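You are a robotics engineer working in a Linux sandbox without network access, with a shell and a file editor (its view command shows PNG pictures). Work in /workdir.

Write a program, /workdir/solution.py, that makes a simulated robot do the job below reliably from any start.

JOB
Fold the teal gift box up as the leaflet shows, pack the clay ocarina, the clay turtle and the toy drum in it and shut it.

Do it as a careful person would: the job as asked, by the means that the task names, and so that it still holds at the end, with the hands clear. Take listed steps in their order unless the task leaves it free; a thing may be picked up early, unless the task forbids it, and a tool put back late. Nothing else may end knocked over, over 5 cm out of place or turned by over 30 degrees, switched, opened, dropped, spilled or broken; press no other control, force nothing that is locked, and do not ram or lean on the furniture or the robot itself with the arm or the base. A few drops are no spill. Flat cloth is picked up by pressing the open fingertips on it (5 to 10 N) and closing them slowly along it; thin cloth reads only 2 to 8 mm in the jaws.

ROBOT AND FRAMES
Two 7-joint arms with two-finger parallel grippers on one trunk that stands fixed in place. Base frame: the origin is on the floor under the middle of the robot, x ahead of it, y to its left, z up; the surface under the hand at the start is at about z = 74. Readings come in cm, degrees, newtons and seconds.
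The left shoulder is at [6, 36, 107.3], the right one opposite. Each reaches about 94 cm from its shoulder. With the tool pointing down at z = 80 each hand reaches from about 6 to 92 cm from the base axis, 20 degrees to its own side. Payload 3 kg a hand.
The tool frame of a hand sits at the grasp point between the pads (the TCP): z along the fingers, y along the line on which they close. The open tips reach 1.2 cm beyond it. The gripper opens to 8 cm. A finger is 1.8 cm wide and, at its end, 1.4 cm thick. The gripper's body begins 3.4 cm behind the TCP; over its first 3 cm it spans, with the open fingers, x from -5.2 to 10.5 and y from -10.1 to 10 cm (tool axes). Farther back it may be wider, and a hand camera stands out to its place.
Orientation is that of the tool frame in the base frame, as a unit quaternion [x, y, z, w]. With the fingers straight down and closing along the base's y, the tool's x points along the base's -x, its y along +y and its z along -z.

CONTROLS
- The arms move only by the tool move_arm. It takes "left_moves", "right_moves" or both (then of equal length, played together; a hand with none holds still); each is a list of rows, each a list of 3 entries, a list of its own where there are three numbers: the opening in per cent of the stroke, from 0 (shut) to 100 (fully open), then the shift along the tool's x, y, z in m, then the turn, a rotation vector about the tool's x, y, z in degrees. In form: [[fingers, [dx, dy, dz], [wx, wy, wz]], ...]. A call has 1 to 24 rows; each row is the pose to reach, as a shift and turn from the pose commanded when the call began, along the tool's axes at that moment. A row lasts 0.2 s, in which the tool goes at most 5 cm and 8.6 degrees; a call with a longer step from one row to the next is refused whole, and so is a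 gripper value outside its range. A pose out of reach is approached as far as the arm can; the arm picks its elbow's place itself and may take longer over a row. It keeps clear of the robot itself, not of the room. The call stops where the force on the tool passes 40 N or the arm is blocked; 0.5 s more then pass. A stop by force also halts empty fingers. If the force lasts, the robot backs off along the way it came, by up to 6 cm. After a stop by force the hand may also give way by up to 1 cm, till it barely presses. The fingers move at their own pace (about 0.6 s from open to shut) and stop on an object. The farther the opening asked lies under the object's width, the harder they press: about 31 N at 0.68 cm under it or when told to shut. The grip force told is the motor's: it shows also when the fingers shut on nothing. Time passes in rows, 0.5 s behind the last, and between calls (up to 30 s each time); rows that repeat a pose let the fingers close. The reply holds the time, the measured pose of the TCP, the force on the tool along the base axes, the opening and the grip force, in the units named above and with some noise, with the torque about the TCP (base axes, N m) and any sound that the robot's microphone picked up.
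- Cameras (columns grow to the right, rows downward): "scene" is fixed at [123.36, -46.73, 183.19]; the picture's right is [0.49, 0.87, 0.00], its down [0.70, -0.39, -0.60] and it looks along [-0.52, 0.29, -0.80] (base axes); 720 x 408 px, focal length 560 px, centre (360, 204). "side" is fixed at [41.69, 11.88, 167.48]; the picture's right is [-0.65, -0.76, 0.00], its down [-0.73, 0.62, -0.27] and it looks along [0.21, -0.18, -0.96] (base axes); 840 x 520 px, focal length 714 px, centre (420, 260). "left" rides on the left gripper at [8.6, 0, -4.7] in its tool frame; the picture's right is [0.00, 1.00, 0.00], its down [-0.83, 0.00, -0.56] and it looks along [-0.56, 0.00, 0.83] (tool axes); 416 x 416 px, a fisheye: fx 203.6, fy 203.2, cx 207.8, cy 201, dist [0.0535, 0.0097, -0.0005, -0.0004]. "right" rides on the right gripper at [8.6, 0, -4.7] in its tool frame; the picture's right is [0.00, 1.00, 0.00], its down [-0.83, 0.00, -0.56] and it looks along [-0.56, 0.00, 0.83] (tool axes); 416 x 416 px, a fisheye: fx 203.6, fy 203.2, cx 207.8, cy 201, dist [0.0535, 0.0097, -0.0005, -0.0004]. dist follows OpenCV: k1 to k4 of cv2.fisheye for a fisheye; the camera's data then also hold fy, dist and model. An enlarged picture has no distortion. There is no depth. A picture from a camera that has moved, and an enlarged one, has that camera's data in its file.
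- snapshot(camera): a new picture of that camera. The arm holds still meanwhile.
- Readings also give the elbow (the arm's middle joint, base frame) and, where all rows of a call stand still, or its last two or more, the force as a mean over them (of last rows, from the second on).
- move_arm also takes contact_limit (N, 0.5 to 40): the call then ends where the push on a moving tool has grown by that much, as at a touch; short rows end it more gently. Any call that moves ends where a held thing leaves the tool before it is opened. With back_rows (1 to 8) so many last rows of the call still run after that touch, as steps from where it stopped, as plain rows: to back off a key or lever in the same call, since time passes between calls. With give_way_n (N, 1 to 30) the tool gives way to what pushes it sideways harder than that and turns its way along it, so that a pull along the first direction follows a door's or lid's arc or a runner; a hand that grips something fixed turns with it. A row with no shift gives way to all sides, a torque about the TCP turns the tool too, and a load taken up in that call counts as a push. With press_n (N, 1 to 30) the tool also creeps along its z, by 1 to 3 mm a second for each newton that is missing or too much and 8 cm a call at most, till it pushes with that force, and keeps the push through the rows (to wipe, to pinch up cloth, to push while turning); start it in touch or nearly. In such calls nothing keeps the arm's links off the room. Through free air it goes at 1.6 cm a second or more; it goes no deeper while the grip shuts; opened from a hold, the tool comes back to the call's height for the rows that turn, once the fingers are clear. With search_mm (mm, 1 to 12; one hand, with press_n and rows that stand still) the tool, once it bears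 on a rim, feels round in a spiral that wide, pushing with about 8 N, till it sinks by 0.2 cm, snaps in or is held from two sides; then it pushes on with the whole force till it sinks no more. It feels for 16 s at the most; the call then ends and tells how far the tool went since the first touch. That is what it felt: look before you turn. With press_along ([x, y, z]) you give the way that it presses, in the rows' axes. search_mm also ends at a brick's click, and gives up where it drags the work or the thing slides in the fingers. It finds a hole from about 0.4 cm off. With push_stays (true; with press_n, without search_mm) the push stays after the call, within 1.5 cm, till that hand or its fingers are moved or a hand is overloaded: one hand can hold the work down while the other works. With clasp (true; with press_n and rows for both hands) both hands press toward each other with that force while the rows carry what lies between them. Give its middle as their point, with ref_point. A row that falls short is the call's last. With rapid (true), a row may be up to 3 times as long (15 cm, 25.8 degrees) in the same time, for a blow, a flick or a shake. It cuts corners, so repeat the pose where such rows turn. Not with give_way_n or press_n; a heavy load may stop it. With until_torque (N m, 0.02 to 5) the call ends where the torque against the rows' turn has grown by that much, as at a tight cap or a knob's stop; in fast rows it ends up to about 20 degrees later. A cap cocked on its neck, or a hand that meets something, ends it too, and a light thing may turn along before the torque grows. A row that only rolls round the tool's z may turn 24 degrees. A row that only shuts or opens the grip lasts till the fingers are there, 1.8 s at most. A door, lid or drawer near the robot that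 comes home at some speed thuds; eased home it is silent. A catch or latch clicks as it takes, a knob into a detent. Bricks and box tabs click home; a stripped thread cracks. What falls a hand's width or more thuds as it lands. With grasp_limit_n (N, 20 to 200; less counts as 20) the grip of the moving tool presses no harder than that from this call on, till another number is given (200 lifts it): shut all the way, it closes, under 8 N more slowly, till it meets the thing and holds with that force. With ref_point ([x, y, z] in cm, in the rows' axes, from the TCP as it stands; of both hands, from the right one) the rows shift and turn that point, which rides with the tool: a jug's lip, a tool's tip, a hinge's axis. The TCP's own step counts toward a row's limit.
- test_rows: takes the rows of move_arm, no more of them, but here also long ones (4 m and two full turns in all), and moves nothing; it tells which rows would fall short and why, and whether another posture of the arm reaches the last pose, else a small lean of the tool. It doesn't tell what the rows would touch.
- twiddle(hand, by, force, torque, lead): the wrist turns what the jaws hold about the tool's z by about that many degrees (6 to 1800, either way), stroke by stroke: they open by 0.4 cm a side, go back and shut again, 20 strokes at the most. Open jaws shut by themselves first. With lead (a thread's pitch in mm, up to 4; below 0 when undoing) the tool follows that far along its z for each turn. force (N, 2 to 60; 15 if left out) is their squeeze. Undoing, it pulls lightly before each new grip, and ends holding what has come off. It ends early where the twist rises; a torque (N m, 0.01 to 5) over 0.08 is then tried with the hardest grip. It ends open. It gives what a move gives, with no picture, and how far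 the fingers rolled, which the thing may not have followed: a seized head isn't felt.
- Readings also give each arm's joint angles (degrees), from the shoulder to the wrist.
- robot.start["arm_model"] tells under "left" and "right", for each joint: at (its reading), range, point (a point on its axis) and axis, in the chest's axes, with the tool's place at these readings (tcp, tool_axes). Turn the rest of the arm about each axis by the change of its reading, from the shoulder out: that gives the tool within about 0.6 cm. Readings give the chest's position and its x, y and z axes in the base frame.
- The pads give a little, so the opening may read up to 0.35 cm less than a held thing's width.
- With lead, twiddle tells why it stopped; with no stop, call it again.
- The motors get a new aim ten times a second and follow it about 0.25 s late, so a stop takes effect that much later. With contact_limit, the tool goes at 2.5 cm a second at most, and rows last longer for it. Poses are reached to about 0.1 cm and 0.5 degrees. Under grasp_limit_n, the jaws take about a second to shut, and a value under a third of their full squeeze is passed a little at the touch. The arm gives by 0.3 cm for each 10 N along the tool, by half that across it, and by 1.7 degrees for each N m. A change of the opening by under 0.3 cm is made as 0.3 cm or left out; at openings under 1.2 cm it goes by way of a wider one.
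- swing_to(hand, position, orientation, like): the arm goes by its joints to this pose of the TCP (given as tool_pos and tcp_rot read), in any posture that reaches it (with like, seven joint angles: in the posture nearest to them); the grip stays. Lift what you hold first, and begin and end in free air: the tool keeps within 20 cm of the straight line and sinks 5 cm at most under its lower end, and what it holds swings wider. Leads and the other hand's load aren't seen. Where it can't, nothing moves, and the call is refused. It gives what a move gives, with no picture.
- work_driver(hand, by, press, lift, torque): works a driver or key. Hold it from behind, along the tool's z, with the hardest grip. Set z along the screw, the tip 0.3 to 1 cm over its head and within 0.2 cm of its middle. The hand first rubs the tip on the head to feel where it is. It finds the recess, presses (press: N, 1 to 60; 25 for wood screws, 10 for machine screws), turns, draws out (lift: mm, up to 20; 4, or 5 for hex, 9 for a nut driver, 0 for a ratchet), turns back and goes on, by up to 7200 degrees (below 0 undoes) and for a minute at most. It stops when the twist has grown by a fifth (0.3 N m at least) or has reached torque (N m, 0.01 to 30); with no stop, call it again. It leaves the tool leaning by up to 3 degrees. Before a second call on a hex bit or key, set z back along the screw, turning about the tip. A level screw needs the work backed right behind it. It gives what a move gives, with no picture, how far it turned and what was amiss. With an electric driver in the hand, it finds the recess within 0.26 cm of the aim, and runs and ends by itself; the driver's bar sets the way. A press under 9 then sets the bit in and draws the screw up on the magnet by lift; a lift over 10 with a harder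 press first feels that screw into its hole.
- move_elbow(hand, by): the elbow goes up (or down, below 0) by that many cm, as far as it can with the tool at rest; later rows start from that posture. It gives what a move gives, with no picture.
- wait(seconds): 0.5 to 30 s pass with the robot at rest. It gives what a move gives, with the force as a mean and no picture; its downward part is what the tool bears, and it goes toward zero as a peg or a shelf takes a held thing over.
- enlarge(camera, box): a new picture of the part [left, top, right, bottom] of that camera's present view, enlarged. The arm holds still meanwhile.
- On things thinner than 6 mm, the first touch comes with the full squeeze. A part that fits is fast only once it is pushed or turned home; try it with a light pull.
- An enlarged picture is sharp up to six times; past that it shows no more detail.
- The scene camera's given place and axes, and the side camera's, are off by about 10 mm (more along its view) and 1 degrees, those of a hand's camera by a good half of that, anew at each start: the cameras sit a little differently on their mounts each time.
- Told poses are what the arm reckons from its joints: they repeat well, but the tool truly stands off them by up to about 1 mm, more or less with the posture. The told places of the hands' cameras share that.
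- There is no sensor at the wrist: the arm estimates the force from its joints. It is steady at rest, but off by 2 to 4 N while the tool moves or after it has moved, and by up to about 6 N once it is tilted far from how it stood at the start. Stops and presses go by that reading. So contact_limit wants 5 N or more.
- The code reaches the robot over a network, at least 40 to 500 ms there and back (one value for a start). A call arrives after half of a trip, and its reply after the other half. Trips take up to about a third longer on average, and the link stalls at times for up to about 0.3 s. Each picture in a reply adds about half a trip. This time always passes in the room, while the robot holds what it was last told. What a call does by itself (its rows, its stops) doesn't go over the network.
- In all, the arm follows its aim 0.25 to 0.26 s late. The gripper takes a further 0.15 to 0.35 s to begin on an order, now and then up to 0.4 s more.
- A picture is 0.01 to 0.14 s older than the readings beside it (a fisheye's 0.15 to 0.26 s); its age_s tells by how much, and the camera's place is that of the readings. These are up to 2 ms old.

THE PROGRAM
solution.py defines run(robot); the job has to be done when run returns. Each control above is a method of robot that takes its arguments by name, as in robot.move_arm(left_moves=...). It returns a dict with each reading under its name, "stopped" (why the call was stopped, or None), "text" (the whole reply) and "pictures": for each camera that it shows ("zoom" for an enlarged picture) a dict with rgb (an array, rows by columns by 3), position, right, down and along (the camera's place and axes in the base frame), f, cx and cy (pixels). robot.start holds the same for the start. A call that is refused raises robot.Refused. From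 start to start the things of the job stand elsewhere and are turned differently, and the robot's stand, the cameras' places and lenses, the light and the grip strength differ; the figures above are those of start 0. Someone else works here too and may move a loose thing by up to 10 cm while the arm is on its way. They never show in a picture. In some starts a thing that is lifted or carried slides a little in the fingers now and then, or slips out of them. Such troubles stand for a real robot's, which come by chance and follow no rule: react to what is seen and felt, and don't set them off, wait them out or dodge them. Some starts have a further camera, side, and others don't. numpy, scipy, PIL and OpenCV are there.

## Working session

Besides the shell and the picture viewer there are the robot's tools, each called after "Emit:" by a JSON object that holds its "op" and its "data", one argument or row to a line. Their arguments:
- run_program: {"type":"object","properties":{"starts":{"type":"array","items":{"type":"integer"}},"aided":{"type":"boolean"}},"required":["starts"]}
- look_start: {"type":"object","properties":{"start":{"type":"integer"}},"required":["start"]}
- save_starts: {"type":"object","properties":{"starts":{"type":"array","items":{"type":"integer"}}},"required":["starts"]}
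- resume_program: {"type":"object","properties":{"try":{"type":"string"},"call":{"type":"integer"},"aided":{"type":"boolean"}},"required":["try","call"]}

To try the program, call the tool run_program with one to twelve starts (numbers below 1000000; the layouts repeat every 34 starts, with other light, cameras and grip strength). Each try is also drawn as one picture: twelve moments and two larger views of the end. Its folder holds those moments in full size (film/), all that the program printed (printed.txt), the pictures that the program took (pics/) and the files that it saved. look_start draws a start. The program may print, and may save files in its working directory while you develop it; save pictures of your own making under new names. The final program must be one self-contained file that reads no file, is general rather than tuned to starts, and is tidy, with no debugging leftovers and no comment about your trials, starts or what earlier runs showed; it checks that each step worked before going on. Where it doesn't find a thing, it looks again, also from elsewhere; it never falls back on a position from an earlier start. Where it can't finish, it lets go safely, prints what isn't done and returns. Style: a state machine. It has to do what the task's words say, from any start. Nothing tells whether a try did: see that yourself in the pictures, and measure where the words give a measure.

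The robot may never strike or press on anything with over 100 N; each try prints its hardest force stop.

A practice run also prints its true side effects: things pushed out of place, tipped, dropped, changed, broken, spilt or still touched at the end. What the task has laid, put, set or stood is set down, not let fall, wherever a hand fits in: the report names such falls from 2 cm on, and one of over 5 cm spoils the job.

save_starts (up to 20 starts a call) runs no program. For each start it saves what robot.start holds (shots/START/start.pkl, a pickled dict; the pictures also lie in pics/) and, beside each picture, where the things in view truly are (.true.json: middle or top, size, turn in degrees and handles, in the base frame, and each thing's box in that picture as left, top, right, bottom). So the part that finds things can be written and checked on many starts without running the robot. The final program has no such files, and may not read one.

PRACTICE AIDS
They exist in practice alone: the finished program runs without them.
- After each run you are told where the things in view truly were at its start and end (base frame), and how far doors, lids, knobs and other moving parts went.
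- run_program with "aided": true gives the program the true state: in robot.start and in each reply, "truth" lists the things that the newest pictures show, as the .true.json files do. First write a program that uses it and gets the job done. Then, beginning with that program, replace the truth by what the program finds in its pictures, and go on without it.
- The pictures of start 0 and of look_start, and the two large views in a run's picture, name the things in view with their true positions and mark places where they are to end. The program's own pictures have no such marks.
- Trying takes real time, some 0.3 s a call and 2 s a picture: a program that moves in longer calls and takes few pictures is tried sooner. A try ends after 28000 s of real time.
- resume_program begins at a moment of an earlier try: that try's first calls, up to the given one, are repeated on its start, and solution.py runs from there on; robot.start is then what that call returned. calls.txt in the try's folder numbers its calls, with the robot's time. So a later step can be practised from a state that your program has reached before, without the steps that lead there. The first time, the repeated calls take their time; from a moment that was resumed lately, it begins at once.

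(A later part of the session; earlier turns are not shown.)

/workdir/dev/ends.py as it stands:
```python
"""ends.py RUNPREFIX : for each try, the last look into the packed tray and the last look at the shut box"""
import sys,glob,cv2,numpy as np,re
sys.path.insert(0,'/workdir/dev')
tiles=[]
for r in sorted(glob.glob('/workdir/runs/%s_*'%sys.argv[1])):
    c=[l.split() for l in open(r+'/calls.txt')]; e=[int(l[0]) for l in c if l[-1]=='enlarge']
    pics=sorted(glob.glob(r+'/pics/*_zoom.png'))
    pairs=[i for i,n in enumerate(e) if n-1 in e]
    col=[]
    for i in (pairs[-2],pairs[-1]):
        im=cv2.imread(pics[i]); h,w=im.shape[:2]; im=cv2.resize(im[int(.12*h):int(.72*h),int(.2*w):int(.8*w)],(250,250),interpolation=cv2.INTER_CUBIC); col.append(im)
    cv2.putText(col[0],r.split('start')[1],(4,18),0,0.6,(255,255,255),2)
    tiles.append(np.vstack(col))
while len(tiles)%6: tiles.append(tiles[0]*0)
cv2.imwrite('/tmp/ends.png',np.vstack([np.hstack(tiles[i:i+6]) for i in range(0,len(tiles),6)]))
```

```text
truly, parts that move: teal gift box left lid wing turns from 90 (shut) to 0 (open) degrees: 0 at the start, 0 to 171.4 on the way, 91.7 at the end; teal gift box left back ear turns from 90 (shut) to 0 (open) degrees: 0 at the start, -40.8 to 165.7 on the way, 89.5 at the end; teal gift box lid turns from 90 (shut) to 0 (open) degrees: 0 at the start, -0.8 to 95 on the way, 95 at the end; teal gift box lid flap turns from 90 (shut) to 0 (open) degrees: 0 at the start, -0.1 to 111 on the way, 84.7 at the end; teal gift box back wall turns from 90 (shut) to 0 (open) degrees: -0 at the start, -0.5 to 90.5 on the way, 86.6 at the end; teal gift box right back ear turns from 90 (shut) to 0 (open) degrees: 0 at the start, -44.1 to 163.1 on the way, 89.5 at the end; teal gift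 box left side turns from 90 (shut) to 0 (open) degrees: -0 at the start, -0 to 150.7 on the way, 90.9 at the end; teal gift box right side turns from 90 (shut) to 0 (open) degrees: -0 at the start, -0 to 151.6 on the way, 90.6 at the end
Trouble with pack: the fingers met something beside the clay turtle
Trouble with pack: the toy drum is not where it was seen
Trouble with pack: the toy drum is not where it was seen
The box is folded, packed and shut.

start 321: the program ran to its end; ended at 824 s after 371 calls; force stops 0; side effects: none; picture: runs/154_start321/film.png
truly, at the start (base frame, cm): teal gift box middle [53.0, -5.7, 74.1], turned -92.0 degrees; clay ocarina middle [66.3, 11.3, 75.1], turned 101.0 degrees; teal gift box inside top [53.1, -5.7, 74.3], turned -92.0 degrees; clay turtle middle [57.2, 10.2, 75.1], turned 64.0 degrees; toy drum middle [46.3, 12.6, 75.1], turned 154.0 degrees; leaflet middle [55.0, 27.4, 87.3], turned 2.0 degrees; teal gift box right back ear middle [62.3, -16.3, 74.1], turned to 0.0 degrees (shut 90.0, open 0.0); teal gift box right side middle [52.6, -15.9, 74.1], turned to -0.0 degrees (shut 90.0, open 0.0); teal gift box left front ear middle [43.6, 4.8, 74.1], turned to -0.0 degrees (shut 90.0, open 0.0); teal gift box back wall middle [62.7, -6.1, 74.1], turned to -0.0 degrees (shut 90.0, open 0.0); teal gift box left side middle [53.4, 4.5, 74.1], turned to -0.0 degrees (shut 90.0, open 0.0); teal gift box right lid wing middle [71.9, -15.6, 74.1], turned to 0.0 degrees (shut 90.0, open 0.0); teal gift box right front ear middle [42.9, -15.6, 74.1], turned to -0.0 degrees (shut 90.0, open 0.0); teal gift box lid middle [71.9, -6.4, 74.1], turned to 0.0 degrees (shut 90.0, open 0.0); teal gift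 box front wall middle [43.3, -5.4, 74.1], turned to -0.0 degrees (shut 90.0, open 0.0); teal gift box left back ear middle [63.0, 4.1, 74.1], turned to 0.0 degrees (shut 90.0, open 0.0)
truly, at the end (base frame, cm): teal gift box middle [56.9, -7.3, 74.1], turned 88.0 degrees; clay ocarina middle [55.5, -4.3, 75.4], turned 87.0 degrees; teal gift box inside top [56.7, -7.3, 74.3], turned 88.0 degrees; clay turtle middle [55.4, -10.0, 75.4], turned 85.0 degrees; toy drum middle [59.9, -7.9, 75.4], turned 71.0 degrees; teal gift box right lid wing middle [56.6, -0.1, 77.1], turned to 91.6 degrees (shut 90.0, open 0.0); teal gift box left lid wing middle [56.2, -14.4, 77.1], turned to 90.5 degrees (shut 90.0, open 0.0); teal gift box right side middle [57.1, 0.4, 76.7], turned to 89.6 degrees (shut 90.0, open 0.0); teal gift box left side middle [56.6, -14.8, 76.7], turned to 91.5 degrees (shut 90.0, open 0.0); leaflet middle [55.0, 27.4, 87.3], turned 2.0 degrees; teal gift box lid middle [56.2, -7.2, 79.0], turned to 94.4 degrees (shut 90.0, open 0.0); teal gift box right back ear middle [50.2, -2.2, 76.7], turned to 89.5 degrees (shut 90.0, open 0.0); teal gift box wall top middle [63.7, -7.5, 79.3], turned to 83.6 degrees (shut 90.0, open 0.0); teal gift box left back ear middle [49.9, -11.8, 76.6], turned to 89.5 degrees (shut 90.0, open 0.0); teal gift box left front ear middle [63.5, -12.2, 76.6], turned to 89.6 degrees (shut 90.0, open 0.0); teal gift box right front ear middle [63.9, -2.8, 76.7], turned to 89.6 degrees (shut 90.0, open 0.0)
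truly, parts that move: teal gift box right back ear turns from 90 (shut) to 0 (open) degrees: 0 at the start, -53.8 to 161.5 on the way, 89.5 at the end; teal gift box right side turns from 90 (shut) to 0 (open) degrees: -0 at the start, -9.9 to 154.4 on the way, 89.6 at the end; teal gift box left front ear turns from 90 (shut) to 0 (open) degrees: -0 at the start, -46 to 162.6 on the way, 89.6 at the end; teal gift box back wall turns from 90 (shut) to 0 (open) degrees: -0 at the start, -0 to 90.5 on the way, 87.7 at the end; teal gift box left side turns from 90 (shut) to 0 (open) degrees: -0 at the start, -0 to 152.1 on the way, 91.5 at the end; teal gift box right lid wing turns from 90 (shut) to 0 (open) degrees: 0 at the start, 0 to 171.6 on the way, 91.6 at the end; teal gift box right front ear turns from 90 (shut) to 0 (open) degrees: -0 at the start, -53.8 to 161.2 on the way, 89.6 at the end; teal gift box lid turns from 90 (shut) to 0 (open) degrees: 0 at the start, -0.2 to 94.4 on the way, 94.4 at the end
The box is folded, packed and shut.

start 322: the program ran to its end; ended at 1090 s after 473 calls; force stops 1, the hardest at 40 N; side effects: none; picture: runs/154_start322/film.png
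truly, at the start (base frame, cm): teal gift box middle [50.6, -23.1, 74.1], turned 113.0 degrees; clay ocarina middle [37.1, -7.8, 75.1], turned -92.0 degrees; teal gift box inside top [50.4, -23.1, 74.3], turned 113.0 degrees; clay turtle middle [64.5, 0.2, 75.1], turned -125.0 degrees; toy drum middle [72.4, -2.3, 75.1], turned -1.0 degrees; leaflet middle [50.8, 18.4, 87.3], turned -6.0 degrees; teal gift box right front ear middle [55.6, -9.9, 74.1], turned to -0.0 degrees (shut 90.0, open 0.0); teal gift box left side middle [54.6, -32.5, 74.1], turned to -0.0 degrees (shut 90.0, open 0.0); teal gift box left back ear middle [45.6, -36.2, 74.1], turned to 0.0 degrees (shut 90.0, open 0.0); teal gift box inner wall middle [64.8, -17.0, 74.1], turned to -0.0 degrees (shut 90.0, open 0.0); teal gift box wall top middle [62.2, -18.1, 74.1], turned to -0.0 degrees (shut 90.0, open 0.0); teal gift box left front ear middle [63.5, -28.6, 74.1], turned to -0.0 degrees (shut 90.0, open 0.0); flute pipe middle [90.8, -14.0, 79.8], turned 0.0 degrees; teal gift box front wall middle [59.5, -19.3, 74.1], turned to -0.0 degrees (shut 90.0, open 0.0); teal gift box left lid wing middle [36.4, -39.0, 74.1], turned to 0.0 degrees (shut 90.0, open 0.0); flute pipe middle [95.2, -11.5, 81.2], turned 0.0 degrees
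truly, at the end (base frame, cm): teal gift box middle [56.9, -7.4, 74.1], turned 89.0 degrees; clay ocarina middle [55.4, -10.4, 75.4], turned 87.0 degrees; teal gift box inside top [56.8, -7.4, 74.3], turned 89.0 degrees; clay turtle middle [55.4, -4.3, 75.4], turned 84.0 degrees; toy drum middle [60.1, -7.5, 75.4], turned 2.0 degrees; leaflet middle [50.8, 18.4, 87.3], turned -6.0 degrees; teal gift box right lid wing middle [56.6, -0.3, 77.1], turned to 91.7 degrees (shut 90.0, open 0.0); teal gift box left lid wing middle [56.3, -14.5, 77.1], turned to 92.9 degrees (shut 90.0, open 0.0); teal gift box right side middle [57.1, 0.2, 76.7], turned to 90.8 degrees (shut 90.0, open 0.0); teal gift box left side middle [56.8, -15.1, 76.7], turned to 89.8 degrees (shut 90.0, open 0.0); teal gift box lid middle [56.2, -7.4, 79.0], turned to 94.4 degrees (shut 90.0, open 0.0); teal gift box right back ear middle [50.2, -2.5, 76.7], turned to 89.5 degrees (shut 90.0, open 0.0); teal gift box wall top middle [63.8, -7.6, 79.3], turned to 80.5 degrees (shut 90.0, open 0.0); teal gift box left back ear middle [50.0, -12.1, 76.7], turned to 89.5 degrees (shut 90.0, open 0.0); teal gift box left front ear middle [63.7, -12.3, 76.7], turned to 89.6 degrees (shut 90.0, open 0.0); teal gift box right front ear middle [63.9, -2.9, 76.7], turned to 89.6 degrees (shut 90.0, open 0.0)
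truly, parts that move: teal gift box right front ear turns from 90 (shut) to 0 (open) degrees: -0 at the start, -39.4 to 158.5 on the way, 89.6 at the end; teal gift box left side turns from 90 (shut) to 0 (open) degrees: -0 at the start, -0 to 152.3 on the way, 89.8 at the end; teal gift box left back ear turns from 90 (shut) to 0 (open) degrees: 0 at the start, -46.5 to 164.7 on the way, 89.5 at the end; teal gift box inner wall turns from 90 (shut) to 0 (open) degrees: -0 at the start, -2.4 to 119.6 on the way, 98.6 at the end; teal gift box wall top turns from 90 (shut) to 0 (open) degrees: -0 at the start, -0 to 97.7 on the way, 80.5 at the end; teal gift box left front ear turns from 90 (shut) to 0 (open) degrees: -0 at the start, -46.5 to 161.7 on the way, 89.6 at the end; teal gift box front wall turns from 90 (shut) to 0 (open) degrees: -0 at the start, -0 to 90.5 on the way, 89.5 at the end; teal gift box left lid wing turns from 90 (shut) to 0 (open) degrees: 0 at the start, 0 to 170.8 on the way, 92.9 at the end
Trouble with wings: stopped in row 4 (right hand): the force on the tool passed its limit at 40 N (the readings are from after the stop); the commanded pose is now the measured one
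The box is folded, packed and shut.

start 323: the program ran to its end; ended at 898 s after 435 calls; force stops 0; side effects: none; picture: runs/154_start323/film.png
truly, at the start (base frame, cm): teal gift box middle [65.0, -11.4, 74.1], turned 76.0 degrees; clay ocarina middle [85.0, 2.6, 75.1], turned -18.0 degrees; teal gift box inside top [64.8, -11.4, 74.3], turned 76.0 degrees; clay turtle middle [64.7, 12.5, 75.1], turned -13.0 degrees; toy drum middle [81.8, 11.9, 75.1], turned -37.0 degrees; leaflet middle [62.7, 32.7, 87.3], turned 5.0 degrees; teal gift box left back ear middle [53.2, -19.0, 74.1], turned to 0.0 degrees (shut 90.0, open 0.0); teal gift box left lid wing middle [44.1, -15.8, 74.1], turned to 0.0 degrees (shut 90.0, open 0.0); teal gift box left side middle [62.6, -21.3, 74.1], turned to -0.0 degrees (shut 90.0, open 0.0); teal gift box back wall middle [55.5, -9.1, 74.1], turned to -0.0 degrees (shut 90.0, open 0.0); teal gift box lid middle [46.6, -7.0, 74.1], turned to 0.0 degrees (shut 90.0, open 0.0); teal gift box right lid wing middle [48.4, 2.0, 74.1], turned to 0.0 degrees (shut 90.0, open 0.0); teal gift box right back ear middle [58.0, 0.8, 74.1], turned to 0.0 degrees (shut 90.0, open 0.0); teal gift box lid flap middle [38.1, -4.9, 74.1], turned to 0.0 degrees (shut 90.0, open 0.0); teal gift box left front ear middle [72.1, -23.6, 74.1], turned to -0.0 degrees (shut 90.0, open 0.0); teal gift box right side middle [67.4, -1.5, 74.1], turned to -0.0 degrees (shut 90.0, open 0.0)
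truly, at the end (base frame, cm): teal gift box middle [59.5, -1.7, 74.1], turned 89.0 degrees; clay ocarina middle [58.0, -4.7, 75.4], turned 93.0 degrees; teal gift box inside top [59.3, -1.7, 74.3], turned 89.0 degrees; clay turtle middle [58.0, 0.7, 75.4], turned -99.0 degrees; toy drum middle [62.6, -1.7, 75.4], turned 167.0 degrees; teal gift box right lid wing middle [59.1, 5.4, 77.1], turned to 91.1 degrees (shut 90.0, open 0.0); teal gift box left lid wing middle [58.9, -8.9, 77.1], turned to 91.4 degrees (shut 90.0, open 0.0); teal gift box right side middle [59.6, 5.9, 76.7], turned to 89.5 degrees (shut 90.0, open 0.0); teal gift box left side middle [59.4, -9.3, 76.7], turned to 91.2 degrees (shut 90.0, open 0.0); teal gift box lid middle [58.8, -1.7, 79.0], turned to 94.1 degrees (shut 90.0, open 0.0); leaflet middle [62.7, 32.7, 87.3], turned 5.0 degrees; teal gift box right back ear middle [52.7, 3.1, 76.7], turned to 89.5 degrees (shut 90.0, open 0.0); teal gift box wall top middle [66.3, -1.8, 79.3], turned to 87.2 degrees (shut 90.0, open 0.0); teal gift box left back ear middle [52.6, -6.4, 76.6], turned to 89.5 degrees (shut 90.0, open 0.0); teal gift box right front ear middle [66.4, 2.9, 76.7], turned to 89.6 degrees (shut 90.0, open 0.0); teal gift box left front ear middle [66.3, -6.5, 76.6], turned to 89.6 degrees (shut 90.0, open 0.0)
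truly, parts that move: teal gift box left back ear turns from 90 (shut) to 0 (open) degrees: 0 at the start, -48.8 to 166.3 on the way, 89.5 at the end; teal gift box left lid wing turns from 90 (shut) to 0 (open) degrees: 0 at the start, 0 to 171.3 on the way, 91.4 at the end; teal gift box left side turns from 90 (shut) to 0 (open) degrees: -0 at the start, -0 to 153 on the way, 91.2 at the end; teal gift box back wall turns from 90 (shut) to 0 (open) degrees: -0 at the start, -0.8 to 90.5 on the way, 86.6 at the end; teal gift box lid turns from 90 (shut) to 0 (open) degrees: 0 at the start, -0.7 to 94.1 on the way, 94.1 at the end; teal gift box right lid wing turns from 90 (shut) to 0 (open) degrees: 0 at the start, 0 to 171.5 on the way, 91.1 at the end; teal gift box right back ear turns from 90 (shut) to 0 (open) degrees: 0 at the start, -43.1 to 161.2 on the way, 89.5 at the end; teal gift box lid flap turns from 90 (shut) to 0 (open) degrees: 0 at the start, 0 to 112.2 on the way, 85.6 at the end
The box is folded, packed and shut.

start 324: the program ran to its end; ended at 876 s after 388 calls; force stops 0; side effects: none; picture: runs/154_start324/film.png
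truly, at the start (base frame, cm): teal gift box middle [63.7, -0.5, 74.1], turned 85.0 degrees; clay ocarina middle [70.7, 16.2, 75.1], turned -9.0 degrees; teal gift box inside top [63.5, -0.4, 74.3], turned 85.0 degrees; clay turtle middle [79.4, 15.3, 75.1], turned 151.0 degrees; toy drum middle [49.4, 17.5, 75.1], turned 8.0 degrees; leaflet middle [50.4, 34.3, 87.3], turned 4.0 degrees; teal gift box right lid wing middle [45.4, 10.4, 74.1], turned to 0.0 degrees (shut 90.0, open 0.0); teal gift box right back ear middle [55.0, 10.6, 74.1], turned to 0.0 degrees (shut 90.0, open 0.0); teal gift box right side middle [64.7, 9.7, 74.1], turned to -0.0 degrees (shut 90.0, open 0.0); teal gift box lid middle [44.8, 1.3, 74.1], turned to 0.0 degrees (shut 90.0, open 0.0); teal gift box left back ear middle [53.1, -9.7, 74.1], turned to 0.0 degrees (shut 90.0, open 0.0); teal gift box left side middle [62.7, -10.6, 74.1], turned to -0.0 degrees (shut 90.0, open 0.0); teal gift box back wall middle [54.0, 0.5, 74.1], turned to -0.0 degrees (shut 90.0, open 0.0); teal gift box lid flap middle [36.2, 2.1, 74.1], turned to 0.0 degrees (shut 90.0, open 0.0); teal gift box left lid wing middle [43.7, -7.7, 74.1], turned to 0.0 degrees (shut 90.0, open 0.0); teal gift box left front ear middle [72.4, -11.5, 74.1], turned to -0.0 degrees (shut 90.0, open 0.0)
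truly, at the end (base frame, cm): teal gift box middle [62.0, 0.5, 74.1], turned 88.0 degrees; clay ocarina middle [60.6, -2.4, 75.4], turned -91.0 degrees; teal gift box inside top [61.8, 0.5, 74.3], turned 88.0 degrees; clay turtle middle [60.8, 4.0, 75.4], turned 87.0 degrees; toy drum middle [65.0, 1.0, 75.4], turned -36.0 degrees; teal gift box right lid wing middle [61.8, 7.7, 77.1], turned to 91.7 degrees (shut 90.0, open 0.0); teal gift box left lid wing middle [61.2, -6.6, 77.1], turned to 91.0 degrees (shut 90.0, open 0.0); teal gift box right side middle [62.3, 8.1, 76.7], turned to 91.3 degrees (shut 90.0, open 0.0); teal gift box left side middle [61.7, -7.1, 76.7], turned to 91.5 degrees (shut 90.0, open 0.0); teal gift box lid middle [61.3, 0.5, 79.0], turned to 94.6 degrees (shut 90.0, open 0.0); teal gift box right back ear middle [55.3, 5.5, 76.6], turned to 89.5 degrees (shut 90.0, open 0.0); teal gift box wall top middle [68.8, 0.2, 79.3], turned to 84.7 degrees (shut 90.0, open 0.0); teal gift box left back ear middle [54.9, -3.9, 76.6], turned to 89.5 degrees (shut 90.0, open 0.0); teal gift box right front ear middle [69.0, 4.9, 76.6], turned to 89.6 degrees (shut 90.0, open 0.0); teal gift box left front ear middle [68.6, -4.4, 76.6], turned to 89.6 degrees (shut 90.0, open 0.0); leaflet middle [50.4, 34.3, 87.3], turned 4.0 degrees
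truly, parts that move: teal gift box right lid wing turns from 90 (shut) to 0 (open) degrees: 0 at the start, 0 to 171.4 on the way, 91.7 at the end; teal gift box right back ear turns from 90 (shut) to 0 (open) degrees: 0 at the start, -43.1 to 164.8 on the way, 89.5 at the end; teal gift box right side turns from 90 (shut) to 0 (open) degrees: -0 at the start, -0 to 151.4 on the way, 91.3 at the end; teal gift box lid turns from 90 (shut) to 0 (open) degrees: 0 at the start, -0.7 to 94.6 on the way, 94.6 at the end; teal gift box left back ear turns from 90 (shut) to 0 (open) degrees: 0 at the start, -48.8 to 165.8 on the way, 89.5 at the end; teal gift box left side turns from 90 (shut) to 0 (open) degrees: -0 at the start, -0 to 152.9 on the way, 91.5 at the end; teal gift box back wall turns from 90 (shut) to 0 (open) degrees: -0 at the start, -0.6 to 90.5 on the way, 87.7 at the end; teal gift box lid flap turns from 90 (shut) to 0 (open) degrees: 0 at the start, 0 to 111.9 on the way, 85.2 at the end
Trouble with pack: the toy drum has slipped out
The box is folded, packed and shut.

start 325: the program ran to its end; ended at 1011 s after 417 calls; force stops 0; side effects: none; picture: runs/154_start325/film.png
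truly, at the start (base frame, cm): teal gift box middle [60.6, -15.6, 74.1], turned 65.0 degrees; clay ocarina middle [74.8, 1.7, 75.1], turned 136.0 degrees; teal gift box inside top [60.5, -15.6, 74.3], turned 65.0 degrees; clay turtle middle [56.4, 7.9, 75.1], turned 87.0 degrees; toy drum middle [48.9, 7.9, 75.1], turned -38.0 degrees; leaflet middle [58.5, 22.9, 87.3], turned 0.0 degrees; teal gift box left back ear middle [47.5, -20.8, 74.1], turned to 0.0 degrees (shut 90.0, open 0.0); teal gift box back wall middle [51.8, -11.5, 74.1], turned to -0.0 degrees (shut 90.0, open 0.0); teal gift box left lid wing middle [39.3, -15.7, 74.1], turned to 0.0 degrees (shut 90.0, open 0.0); teal gift box left side middle [56.3, -24.9, 74.1], turned to -0.0 degrees (shut 90.0, open 0.0); teal gift box lid middle [43.5, -7.6, 74.1], turned to 0.0 degrees (shut 90.0, open 0.0); teal gift box right back ear middle [56.2, -2.3, 74.1], turned to 0.0 degrees (shut 90.0, open 0.0); teal gift box left front ear middle [65.1, -29.0, 74.1], turned to -0.0 degrees (shut 90.0, open 0.0); teal gift box lid flap middle [35.6, -3.9, 74.1], turned to 0.0 degrees (shut 90.0, open 0.0); teal gift box right lid wing middle [47.1, 0.8, 74.1], turned to 0.0 degrees (shut 90.0, open 0.0); teal gift box right side middle [65.0, -6.4, 74.1], turned to -0.0 degrees (shut 90.0, open 0.0)
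truly, at the end (base frame, cm): teal gift box middle [57.5, -6.4, 74.1], turned 90.0 degrees; clay ocarina middle [55.9, -9.9, 75.4], turned 90.0 degrees; teal gift box inside top [57.3, -6.4, 74.3], turned 90.0 degrees; clay turtle middle [56.1, -2.8, 75.4], turned 69.0 degrees; toy drum middle [60.1, -7.0, 75.4], turned -127.0 degrees; leaflet middle [58.5, 22.9, 87.3], turned 0.0 degrees; teal gift box left lid wing middle [57.0, -13.5, 77.1], turned to 93.0 degrees (shut 90.0, open 0.0); teal gift box right lid wing middle [57.1, 0.7, 77.1], turned to 93.1 degrees (shut 90.0, open 0.0); teal gift box left side middle [57.4, -13.9, 76.7], turned to 91.4 degrees (shut 90.0, open 0.0); teal gift box right side middle [57.6, 1.2, 76.7], turned to 91.2 degrees (shut 90.0, open 0.0); teal gift box lid middle [56.8, -6.4, 79.0], turned to 94.3 degrees (shut 90.0, open 0.0); teal gift box wall top middle [64.4, -6.4, 79.3], turned to 87.2 degrees (shut 90.0, open 0.0); teal gift box right back ear middle [50.7, -1.6, 76.6], turned to 89.5 degrees (shut 90.0, open 0.0); teal gift box left back ear middle [50.6, -11.0, 76.6], turned to 89.5 degrees (shut 90.0, open 0.0); teal gift box right front ear middle [64.4, -1.7, 76.6], turned to 89.6 degrees (shut 90.0, open 0.0); teal gift box left front ear middle [64.3, -11.1, 76.6], turned to 89.6 degrees (shut 90.0, open 0.0)
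truly, parts that move: teal gift box left back ear turns from 90 (shut) to 0 (open) degrees: 0 at the start, -37.5 to 164.6 on the way, 89.5 at the end; teal gift box back wall turns from 90 (shut) to 0 (open) degrees: -0 at the start, -1 to 90.5 on the way, 86.5 at the end; teal gift box left lid wing turns from 90 (shut) to 0 (open) degrees: 0 at the start, 0 to 171.5 on the way, 93 at the end; teal gift box left side turns from 90 (shut) to 0 (open) degrees: -0 at the start, -0 to 149.9 on the way, 91.4 at the end; teal gift box lid turns from 90 (shut) to 0 (open) degrees: 0 at the start, -0.7 to 94.3 on the way, 94.3 at the end; teal gift box right back ear turns from 90 (shut) to 0 (open) degrees: 0 at the start, -49.5 to 163.2 on the way, 89.5 at the end; teal gift box left front ear turns from 90 (shut) to 0 (open) degrees: -0 at the start, -37.6 to 161.4 on the way, 89.6 at the end; teal gift box lid flap turns from 90 (shut) to 0 (open) degrees: 0 at the start, 0 to 105.4 on the way, 85.4 at the end
Trouble with pack: the clay turtle has slipped out
The box is folded, packed and shut.

start 326: the program ran to its end; ended at 961 s after 444 calls; force stops 0; side effects: none; picture: runs/154_start326/film.png
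truly, at the start (base frame, cm): teal gift box middle [67.9, -8.4, 74.1], turned 81.0 degrees; clay ocarina middle [89.1, 12.5, 75.1], turned 118.0 degrees; teal gift box inside top [67.7, -8.4, 74.3], turned 81.0 degrees; clay turtle middle [66.8, 12.0, 75.1], turned -58.0 degrees; toy drum middle [51.6, 13.0, 75.1], turned 153.0 degrees; leaflet middle [62.4, 29.2, 87.3], turned -4.0 degrees; teal gift box left back ear middle [56.8, -17.1, 74.1], turned to 0.0 degrees (shut 90.0, open 0.0); teal gift box left lid wing middle [47.5, -14.5, 74.1], turned to 0.0 degrees (shut 90.0, open 0.0); teal gift box left side middle [66.3, -18.5, 74.1], turned to -0.0 degrees (shut 90.0, open 0.0); teal gift box back wall middle [58.3, -7.0, 74.1], turned to -0.0 degrees (shut 90.0, open 0.0); teal gift box lid middle [49.2, -5.6, 74.1], turned to 0.0 degrees (shut 90.0, open 0.0); teal gift box right lid wing middle [50.2, 3.5, 74.1], turned to 0.0 degrees (shut 90.0, open 0.0); teal gift box lid flap middle [40.5, -4.2, 74.1], turned to 0.0 degrees (shut 90.0, open 0.0); teal gift box right back ear middle [59.9, 3.1, 74.1], turned to 0.0 degrees (shut 90.0, open 0.0); teal gift box left front ear middle [76.0, -20.0, 74.1], turned to -0.0 degrees (shut 90.0, open 0.0); teal gift box front wall middle [77.5, -9.9, 74.1], turned to -0.0 degrees (shut 90.0, open 0.0)
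truly, at the end (base frame, cm): teal gift box middle [59.5, -2.4, 74.1], turned 89.0 degrees; clay ocarina middle [57.8, -4.7, 75.4], turned -170.0 degrees; teal gift box inside top [59.4, -2.4, 74.3], turned 89.0 degrees; clay turtle middle [57.9, 1.8, 75.4], turned 102.0 degrees; toy drum middle [62.2, -2.0, 75.4], turned -101.0 degrees; leaflet middle [62.4, 29.2, 87.3], turned -4.0 degrees; teal gift box right lid wing middle [59.2, 4.8, 77.1], turned to 88.9 degrees (shut 90.0, open 0.0); teal gift box left lid wing middle [59.0, -9.5, 77.1], turned to 91.6 degrees (shut 90.0, open 0.0); teal gift box right side middle [59.7, 5.3, 76.7], turned to 89.8 degrees (shut 90.0, open 0.0); teal gift box left side middle [59.4, -10.0, 76.7], turned to 90.7 degrees (shut 90.0, open 0.0); teal gift box lid middle [58.8, -2.4, 79.0], turned to 94.6 degrees (shut 90.0, open 0.0); teal gift box right back ear middle [52.8, 2.5, 76.7], turned to 89.5 degrees (shut 90.0, open 0.0); teal gift box left back ear middle [52.6, -7.1, 76.7], turned to 89.5 degrees (shut 90.0, open 0.0); teal gift box wall top middle [66.4, -2.5, 79.3], turned to 90.2 degrees (shut 90.0, open 0.0); teal gift box left front ear middle [66.3, -7.2, 76.7], turned to 89.6 degrees (shut 90.0, open 0.0); teal gift box right front ear middle [66.5, 2.2, 76.7], turned to 89.6 degrees (shut 90.0, open 0.0)
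truly, parts that move: teal gift box left back ear turns from 90 (shut) to 0 (open) degrees: 0 at the start, -43.3 to 164.9 on the way, 89.5 at the end; teal gift box left lid wing turns from 90 (shut) to 0 (open) degrees: 0 at the start, 0 to 171.7 on the way, 91.6 at the end; teal gift box left side turns from 90 (shut) to 0 (open) degrees: -0 at the start, -0 to 151.4 on the way, 90.7 at the end; teal gift box back wall turns from 90 (shut) to 0 (open) degrees: -0 at the start, -0.1 to 90.5 on the way, 86.6 at the end; teal gift box lid turns from 90 (shut) to 0 (open) degrees: 0 at the start, -0.6 to 94.6 on the way, 94.6 at the end; teal gift box right lid wing turns from 90 (shut) to 0 (open) degrees: 0 at the start, 0 to 171.3 on the way, 88.9 at the end; teal gift box lid flap turns from 90 (shut) to 0 (open) degrees: 0 at the start, -0.1 to 111.9 on the way, 85.1 at the end; teal gift box right back ear turns from 90 (shut) to 0 (open) degrees: 0 at the start, -38 to 160.5 on the way, 89.5 at the end
Trouble with inner wall: the left hand slipped off the ears
Trouble with pack: the clay turtle was missed
The box is folded, packed and shut.

start 327: the program ran to its end; ended at 843 s after 384 calls; force stops 0; side effects: none; picture: runs/154_start327/film.png
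truly, at the start (base frame, cm): teal gift box middle [59.7, -3.4, 74.1], turned 96.0 degrees; clay ocarina middle [77.4, 12.1, 75.1], turned -88.0 degrees; teal gift box inside top [59.6, -3.5, 74.3], turned 96.0 degrees; clay turtle middle [66.6, 15.2, 75.1], turned 84.0 degrees; toy drum middle [46.2, 11.9, 75.1], turned -163.0 degrees; leaflet middle [68.9, 33.4, 87.3], turned -4.0 degrees; teal gift box left side middle [60.8, -13.6, 74.1], turned to -0.0 degrees (shut 90.0, open 0.0); teal gift box left front ear middle [70.5, -12.6, 74.1], turned to -0.0 degrees (shut 90.0, open 0.0); teal gift box left back ear middle [51.1, -14.6, 74.1], turned to 0.0 degrees (shut 90.0, open 0.0); teal gift box front wall middle [69.4, -2.4, 74.1], turned to -0.0 degrees (shut 90.0, open 0.0); teal gift box wall top middle [72.3, -2.1, 74.1], turned to -0.0 degrees (shut 90.0, open 0.0); teal gift box inner wall middle [75.1, -1.9, 74.1], turned to -0.0 degrees (shut 90.0, open 0.0); teal gift box right back ear middle [49.1, 5.7, 74.1], turned to 0.0 degrees (shut 90.0, open 0.0); teal gift box right side middle [58.7, 6.7, 74.1], turned to -0.0 degrees (shut 90.0, open 0.0); teal gift box back wall middle [50.1, -4.4, 74.1], turned to -0.0 degrees (shut 90.0, open 0.0); teal gift box right lid wing middle [39.7, 3.7, 74.1], turned to 0.0 degrees (shut 90.0, open 0.0)
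truly, at the end (base frame, cm): teal gift box middle [59.5, -2.4, 74.1], turned 89.0 degrees; clay ocarina middle [58.1, -5.7, 75.4], turned -94.0 degrees; teal gift box inside top [59.4, -2.4, 74.3], turned 89.0 degrees; clay turtle middle [58.1, 0.9, 75.4], turned 83.0 degrees; toy drum middle [63.0, -2.4, 75.4], turned -39.0 degrees; teal gift box right lid wing middle [59.1, 4.7, 77.0], turned to 91.3 degrees (shut 90.0, open 0.0); teal gift box right side middle [59.6, 5.2, 76.7], turned to 90.4 degrees (shut 90.0, open 0.0); teal gift box left lid wing middle [59.0, -9.6, 77.0], turned to 91.0 degrees (shut 90.0, open 0.0); teal gift box left side middle [59.5, -10.1, 76.7], turned to 89.9 degrees (shut 90.0, open 0.0); teal gift box lid middle [58.8, -2.4, 78.9], turned to 95.1 degrees (shut 90.0, open 0.0); teal gift box right back ear middle [52.8, 2.4, 76.7], turned to 89.5 degrees (shut 90.0, open 0.0); teal gift box wall top middle [66.4, -2.5, 79.3], turned to 84.0 degrees (shut 90.0, open 0.0); teal gift box left back ear middle [52.6, -7.2, 76.7], turned to 89.5 degrees (shut 90.0, open 0.0); teal gift box right front ear middle [66.4, 2.2, 76.7], turned to 89.6 degrees (shut 90.0, open 0.0); teal gift box left front ear middle [66.3, -7.2, 76.7], turned to 89.6 degrees (shut 90.0, open 0.0); leaflet middle [68.9, 33.4, 87.3], turned -4.0 degrees
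truly, parts that move: teal gift box left side turns from 90 (shut) to 0 (open) degrees: -0 at the start, -0 to 152.3 on the way, 89.9 at the end; teal gift box left front ear turns from 90 (shut) to 0 (open) degrees: -0 at the start, -46.7 to 161.9 on the way, 89.6 at the end; teal gift box left back ear turns from 90 (shut) to 0 (open) degrees: 0 at the start, -46.6 to 166.5 on the way, 89.5 at the end; teal gift box front wall turns from 90 (shut) to 0 (open) degrees: -0 at the start, -0 to 90 on the way, 89.5 at the end; teal gift box wall top turns from 90 (shut) to 0 (open) degrees: -0 at the start, -0 to 97.5 on the way, 84 at the end; teal gift box inner wall turns from 90 (shut) to 0 (open) degrees: -0 at the start, -3.8 to 109.7 on the way, 95.1 at the end; teal gift box right back ear turns from 90 (shut) to 0 (open) degrees: 0 at the start, -42.8 to 162.5 on the way, 89.5 at the end; teal gift box right side turns from 90 (shut) to 0 (open) degrees: -0 at the start, -0 to 151.3 on the way, 90.4 at the end
The box is folded, packed and shut.

start 328: the program ran to its end; ended at 788 s after 375 calls; force stops 0; side effects: none; picture: runs/154_start328/film.png
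truly, at the start (base frame, cm): teal gift box middle [69.8, -14.3, 74.1], turned 92.0 degrees; clay ocarina middle [83.7, 5.3, 75.1], turned 147.0 degrees; teal gift box inside top [69.7, -14.3, 74.3], turned 92.0 degrees; clay turtle middle [61.6, 4.7, 75.1], turned 1.0 degrees; toy drum middle [44.4, 2.0, 75.1], turned 168.0 degrees; teal gift box left lid wing middle [50.8, -24.0, 74.1], turned to 0.0 degrees (shut 90.0, open 0.0); teal gift box left back ear middle [60.4, -24.8, 74.1], turned to 0.0 degrees (shut 90.0, open 0.0); leaflet middle [55.9, 23.6, 87.3], turned -2.0 degrees; teal gift box lid middle [50.9, -14.8, 74.1], turned to 0.0 degrees (shut 90.0, open 0.0); teal gift box back wall middle [60.1, -14.6, 74.1], turned to -0.0 degrees (shut 90.0, open 0.0); teal gift box left side middle [70.1, -24.5, 74.1], turned to -0.0 degrees (shut 90.0, open 0.0); teal gift box lid flap middle [42.2, -15.1, 74.1], turned to 0.0 degrees (shut 90.0, open 0.0); teal gift box right lid wing middle [50.4, -5.7, 74.1], turned to 0.0 degrees (shut 90.0, open 0.0); teal gift box right back ear middle [59.9, -4.4, 74.1], turned to 0.0 degrees (shut 90.0, open 0.0); teal gift box left front ear middle [79.8, -24.3, 74.1], turned to -0.0 degrees (shut 90.0, open 0.0); teal gift box right side middle [69.6, -4.1, 74.1], turned to -0.0 degrees (shut 90.0, open 0.0)
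truly, at the end (base frame, cm): teal gift box middle [56.9, -7.3, 74.1], turned 89.0 degrees; clay ocarina middle [55.5, -10.6, 75.4], turned -121.0 degrees; teal gift box inside top [56.8, -7.3, 74.3], turned 89.0 degrees; clay turtle middle [55.4, -4.7, 75.4], turned -96.0 degrees; toy drum middle [60.5, -6.4, 75.4], turned -65.0 degrees; leaflet middle [55.9, 23.6, 87.3], turned -2.0 degrees; teal gift box left lid wing middle [56.3, -14.5, 77.1], turned to 91.6 degrees (shut 90.0, open 0.0); teal gift box right lid wing middle [56.6, -0.2, 77.1], turned to 90.9 degrees (shut 90.0, open 0.0); teal gift box left side middle [56.7, -15.0, 76.7], turned to 90.3 degrees (shut 90.0, open 0.0); teal gift box right side middle [57.1, 0.3, 76.7], turned to 90.9 degrees (shut 90.0, open 0.0); teal gift box lid middle [56.2, -7.3, 79.0], turned to 94.3 degrees (shut 90.0, open 0.0); teal gift box right back ear middle [50.2, -2.4, 76.7], turned to 89.5 degrees (shut 90.0, open 0.0); teal gift box wall top middle [63.8, -7.5, 79.3], turned to 83.8 degrees (shut 90.0, open 0.0); teal gift box left back ear middle [50.0, -12.0, 76.7], turned to 89.5 degrees (shut 90.0, open 0.0); teal gift box left front ear middle [63.6, -12.2, 76.7], turned to 89.6 degrees (shut 90.0, open 0.0); teal gift box right front ear middle [63.9, -2.8, 76.7], turned to 89.6 degrees (shut 90.0, open 0.0)
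truly, parts that move: teal gift box left lid wing turns from 90 (shut) to 0 (open) degrees: 0 at the start, 0 to 172 on the way, 91.6 at the end; teal gift box left back ear turns from 90 (shut) to 0 (open) degrees: 0 at the start, -49.3 to 164.6 on the way, 89.5 at the end; teal gift box lid turns from 90 (shut) to 0 (open) degrees: 0 at the start, -0.7 to 94.3 on the way, 94.3 at the end; teal gift box back wall turns from 90 (shut) to 0 (open) degrees: -0 at the start, -0.6 to 90.5 on the way, 87.6 at the end; teal gift box left side turns from 90 (shut) to 0 (open) degrees: -0 at the start, -0 to 153 on the way, 90.3 at the end; teal gift box lid flap turns from 90 (shut) to 0 (open) degrees: 0 at the start, 0 to 109.1 on the way, 85.5 at the end; teal gift box right lid wing turns from 90 (shut) to 0 (open) degrees: 0 at the start, 0 to 171.3 on the way, 90.9 at the end; teal gift box right back ear turns from 90 (shut) to 0 (open) degrees: 0 at the start, -42.5 to 165.4 on the way, 89.5 at the end
The box is folded, packed and shut.

start 329: the program ran to its end; ended at 869 s after 419 calls; force stops 0; side effects: none; picture: runs/154_start329/film.png
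truly, at the start (base frame, cm): teal gift box middle [60.0, -13.6, 74.1], turned 121.0 degrees; clay ocarina middle [81.3, 0.6, 75.1], turned -41.0 degrees; teal gift box inside top [59.8, -13.7, 74.3], turned 121.0 degrees; clay turtle middle [63.1, 11.8, 75.1], turned -59.0 degrees; toy drum middle [40.8, 0.9, 75.1], turned -107.0 degrees; leaflet middle [55.4, 28.1, 87.3], turned -4.0 degrees; teal gift box left back ear middle [57.0, -27.3, 74.1], turned to 0.0 degrees (shut 90.0, open 0.0); teal gift box left lid wing middle [48.3, -31.4, 74.1], turned to 0.0 degrees (shut 90.0, open 0.0); teal gift box back wall middle [51.7, -18.6, 74.1], turned to -0.0 degrees (shut 90.0, open 0.0); teal gift box lid middle [43.8, -23.4, 74.1], turned to -0.0 degrees (shut 90.0, open 0.0); teal gift box left side middle [65.3, -22.3, 74.1], turned to 0.0 degrees (shut 90.0, open 0.0); teal gift box right front ear middle [63.0, 0.2, 74.1], turned to -0.0 degrees (shut 90.0, open 0.0); teal gift box lid flap middle [36.3, -27.9, 74.1], turned to 0.0 degrees (shut 90.0, open 0.0); teal gift box right back ear middle [46.4, -9.9, 74.1], turned to 0.0 degrees (shut 90.0, open 0.0); teal gift box right lid wing middle [38.8, -15.8, 74.1], turned to 0.0 degrees (shut 90.0, open 0.0); teal gift box right side middle [54.7, -4.9, 74.1], turned to -0.0 degrees (shut 90.0, open 0.0)
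truly, at the end (base frame, cm): teal gift box middle [56.8, -7.5, 74.1], turned 90.0 degrees; clay ocarina middle [53.2, -8.9, 75.4], turned 147.0 degrees; teal gift box inside top [56.7, -7.5, 74.3], turned 90.0 degrees; clay turtle middle [56.1, -4.1, 75.4], turned 147.0 degrees; toy drum middle [59.7, -9.5, 75.4], turned -148.0 degrees; teal gift box right lid wing middle [56.4, -0.3, 77.0], turned to 90.6 degrees (shut 90.0, open 0.0); teal gift box left lid wing middle [56.3, -14.6, 77.0], turned to 91.4 degrees (shut 90.0, open 0.0); teal gift box right side middle [56.8, 0.2, 76.7], turned to 89.7 degrees (shut 90.0, open 0.0); teal gift box left side middle [56.8, -15.1, 76.7], turned to 90.2 degrees (shut 90.0, open 0.0); teal gift box lid middle [56.1, -7.5, 79.0], turned to 94.7 degrees (shut 90.0, open 0.0); leaflet middle [55.4, 28.1, 87.3], turned -4.0 degrees; teal gift box right back ear middle [50.0, -2.7, 76.7], turned to 89.6 degrees (shut 90.0, open 0.0); teal gift box left back ear middle [50.0, -12.3, 76.7], turned to 89.5 degrees (shut 90.0, open 0.0); teal gift box wall top middle [63.7, -7.5, 79.3], turned to 87.3 degrees (shut 90.0, open 0.0); teal gift box right front ear middle [63.7, -2.7, 76.7], turned to 89.6 degrees (shut 90.0, open 0.0); teal gift box left front ear middle [63.7, -12.2, 76.7], turned to 89.6 degrees (shut 90.0, open 0.0)
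truly, parts that move: teal gift box left back ear turns from 90 (shut) to 0 (open) degrees: 0 at the start, -47.6 to 164 on the way, 89.5 at the end; teal gift box left lid wing turns from 90 (shut) to 0 (open) degrees: 0 at the start, 0 to 172 on the way, 91.4 at the end; teal gift box back wall turns from 90 (shut) to 0 (open) degrees: -0 at the start, -0.6 to 90.5 on the way, 86.6 at the end; teal gift box lid turns from 90 (shut) to 0 (open) degrees: -0 at the start, -0.8 to 94.7 on the way, 94.7 at the end; teal gift box left side turns from 90 (shut) to 0 (open) degrees: 0 at the start, 0 to 152.5 on the way, 90.2 at the end; teal gift box right front ear turns from 90 (shut) to 0 (open) degrees: -0 at the start, -44.5 to 157.7 on the way, 89.6 at the end; teal gift box lid flap turns from 90 (shut) to 0 (open) degrees: 0 at the start, 0 to 108.3 on the way, 85 at the end; teal gift box right back ear turns from 90 (shut) to 0 (open) degrees: 0 at the start, -44.5 to 162.2 on the way, 89.6 at the end
Trouble with pack: the clay ocarina was missed
Trouble with pack: the clay ocarina is not where it was seen
The box is folded, packed and shut.
```

```bash
cd /workdir; python3 dev/ends.py 154; cmp solution.py dev/final_v7.py && cmp solution.py runs/154_start329/solution.py && echo same; cat runs/15[34]_start*/printed.txt | cut -c1-75 | sort | uniq -c
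```

```text
same
     24 The box is folded, packed and shut.
      1 Trouble with back wall: stopped in row 3 (right hand): the force on the too
      1 Trouble with inner wall: the left hand slipped off the ears
      1 Trouble with pack: stopped in row 1 (right hand): the force on the tool pas
      2 Trouble with pack: the clay ocarina is not where it was seen
      2 Trouble with pack: the clay ocarina was missed
      1 Trouble with pack: the clay turtle has slipped out
      1 Trouble with pack: the clay turtle was missed
      2 Trouble with pack: the fingers met something beside the clay turtle
      1 Trouble with pack: the toy drum has slipped out
      3 Trouble with pack: the toy drum is not where it was seen
      1 Trouble with pack: the toy drum was missed
      1 Trouble with wings: stopped in row 4 (right hand): the force on the tool pa
```

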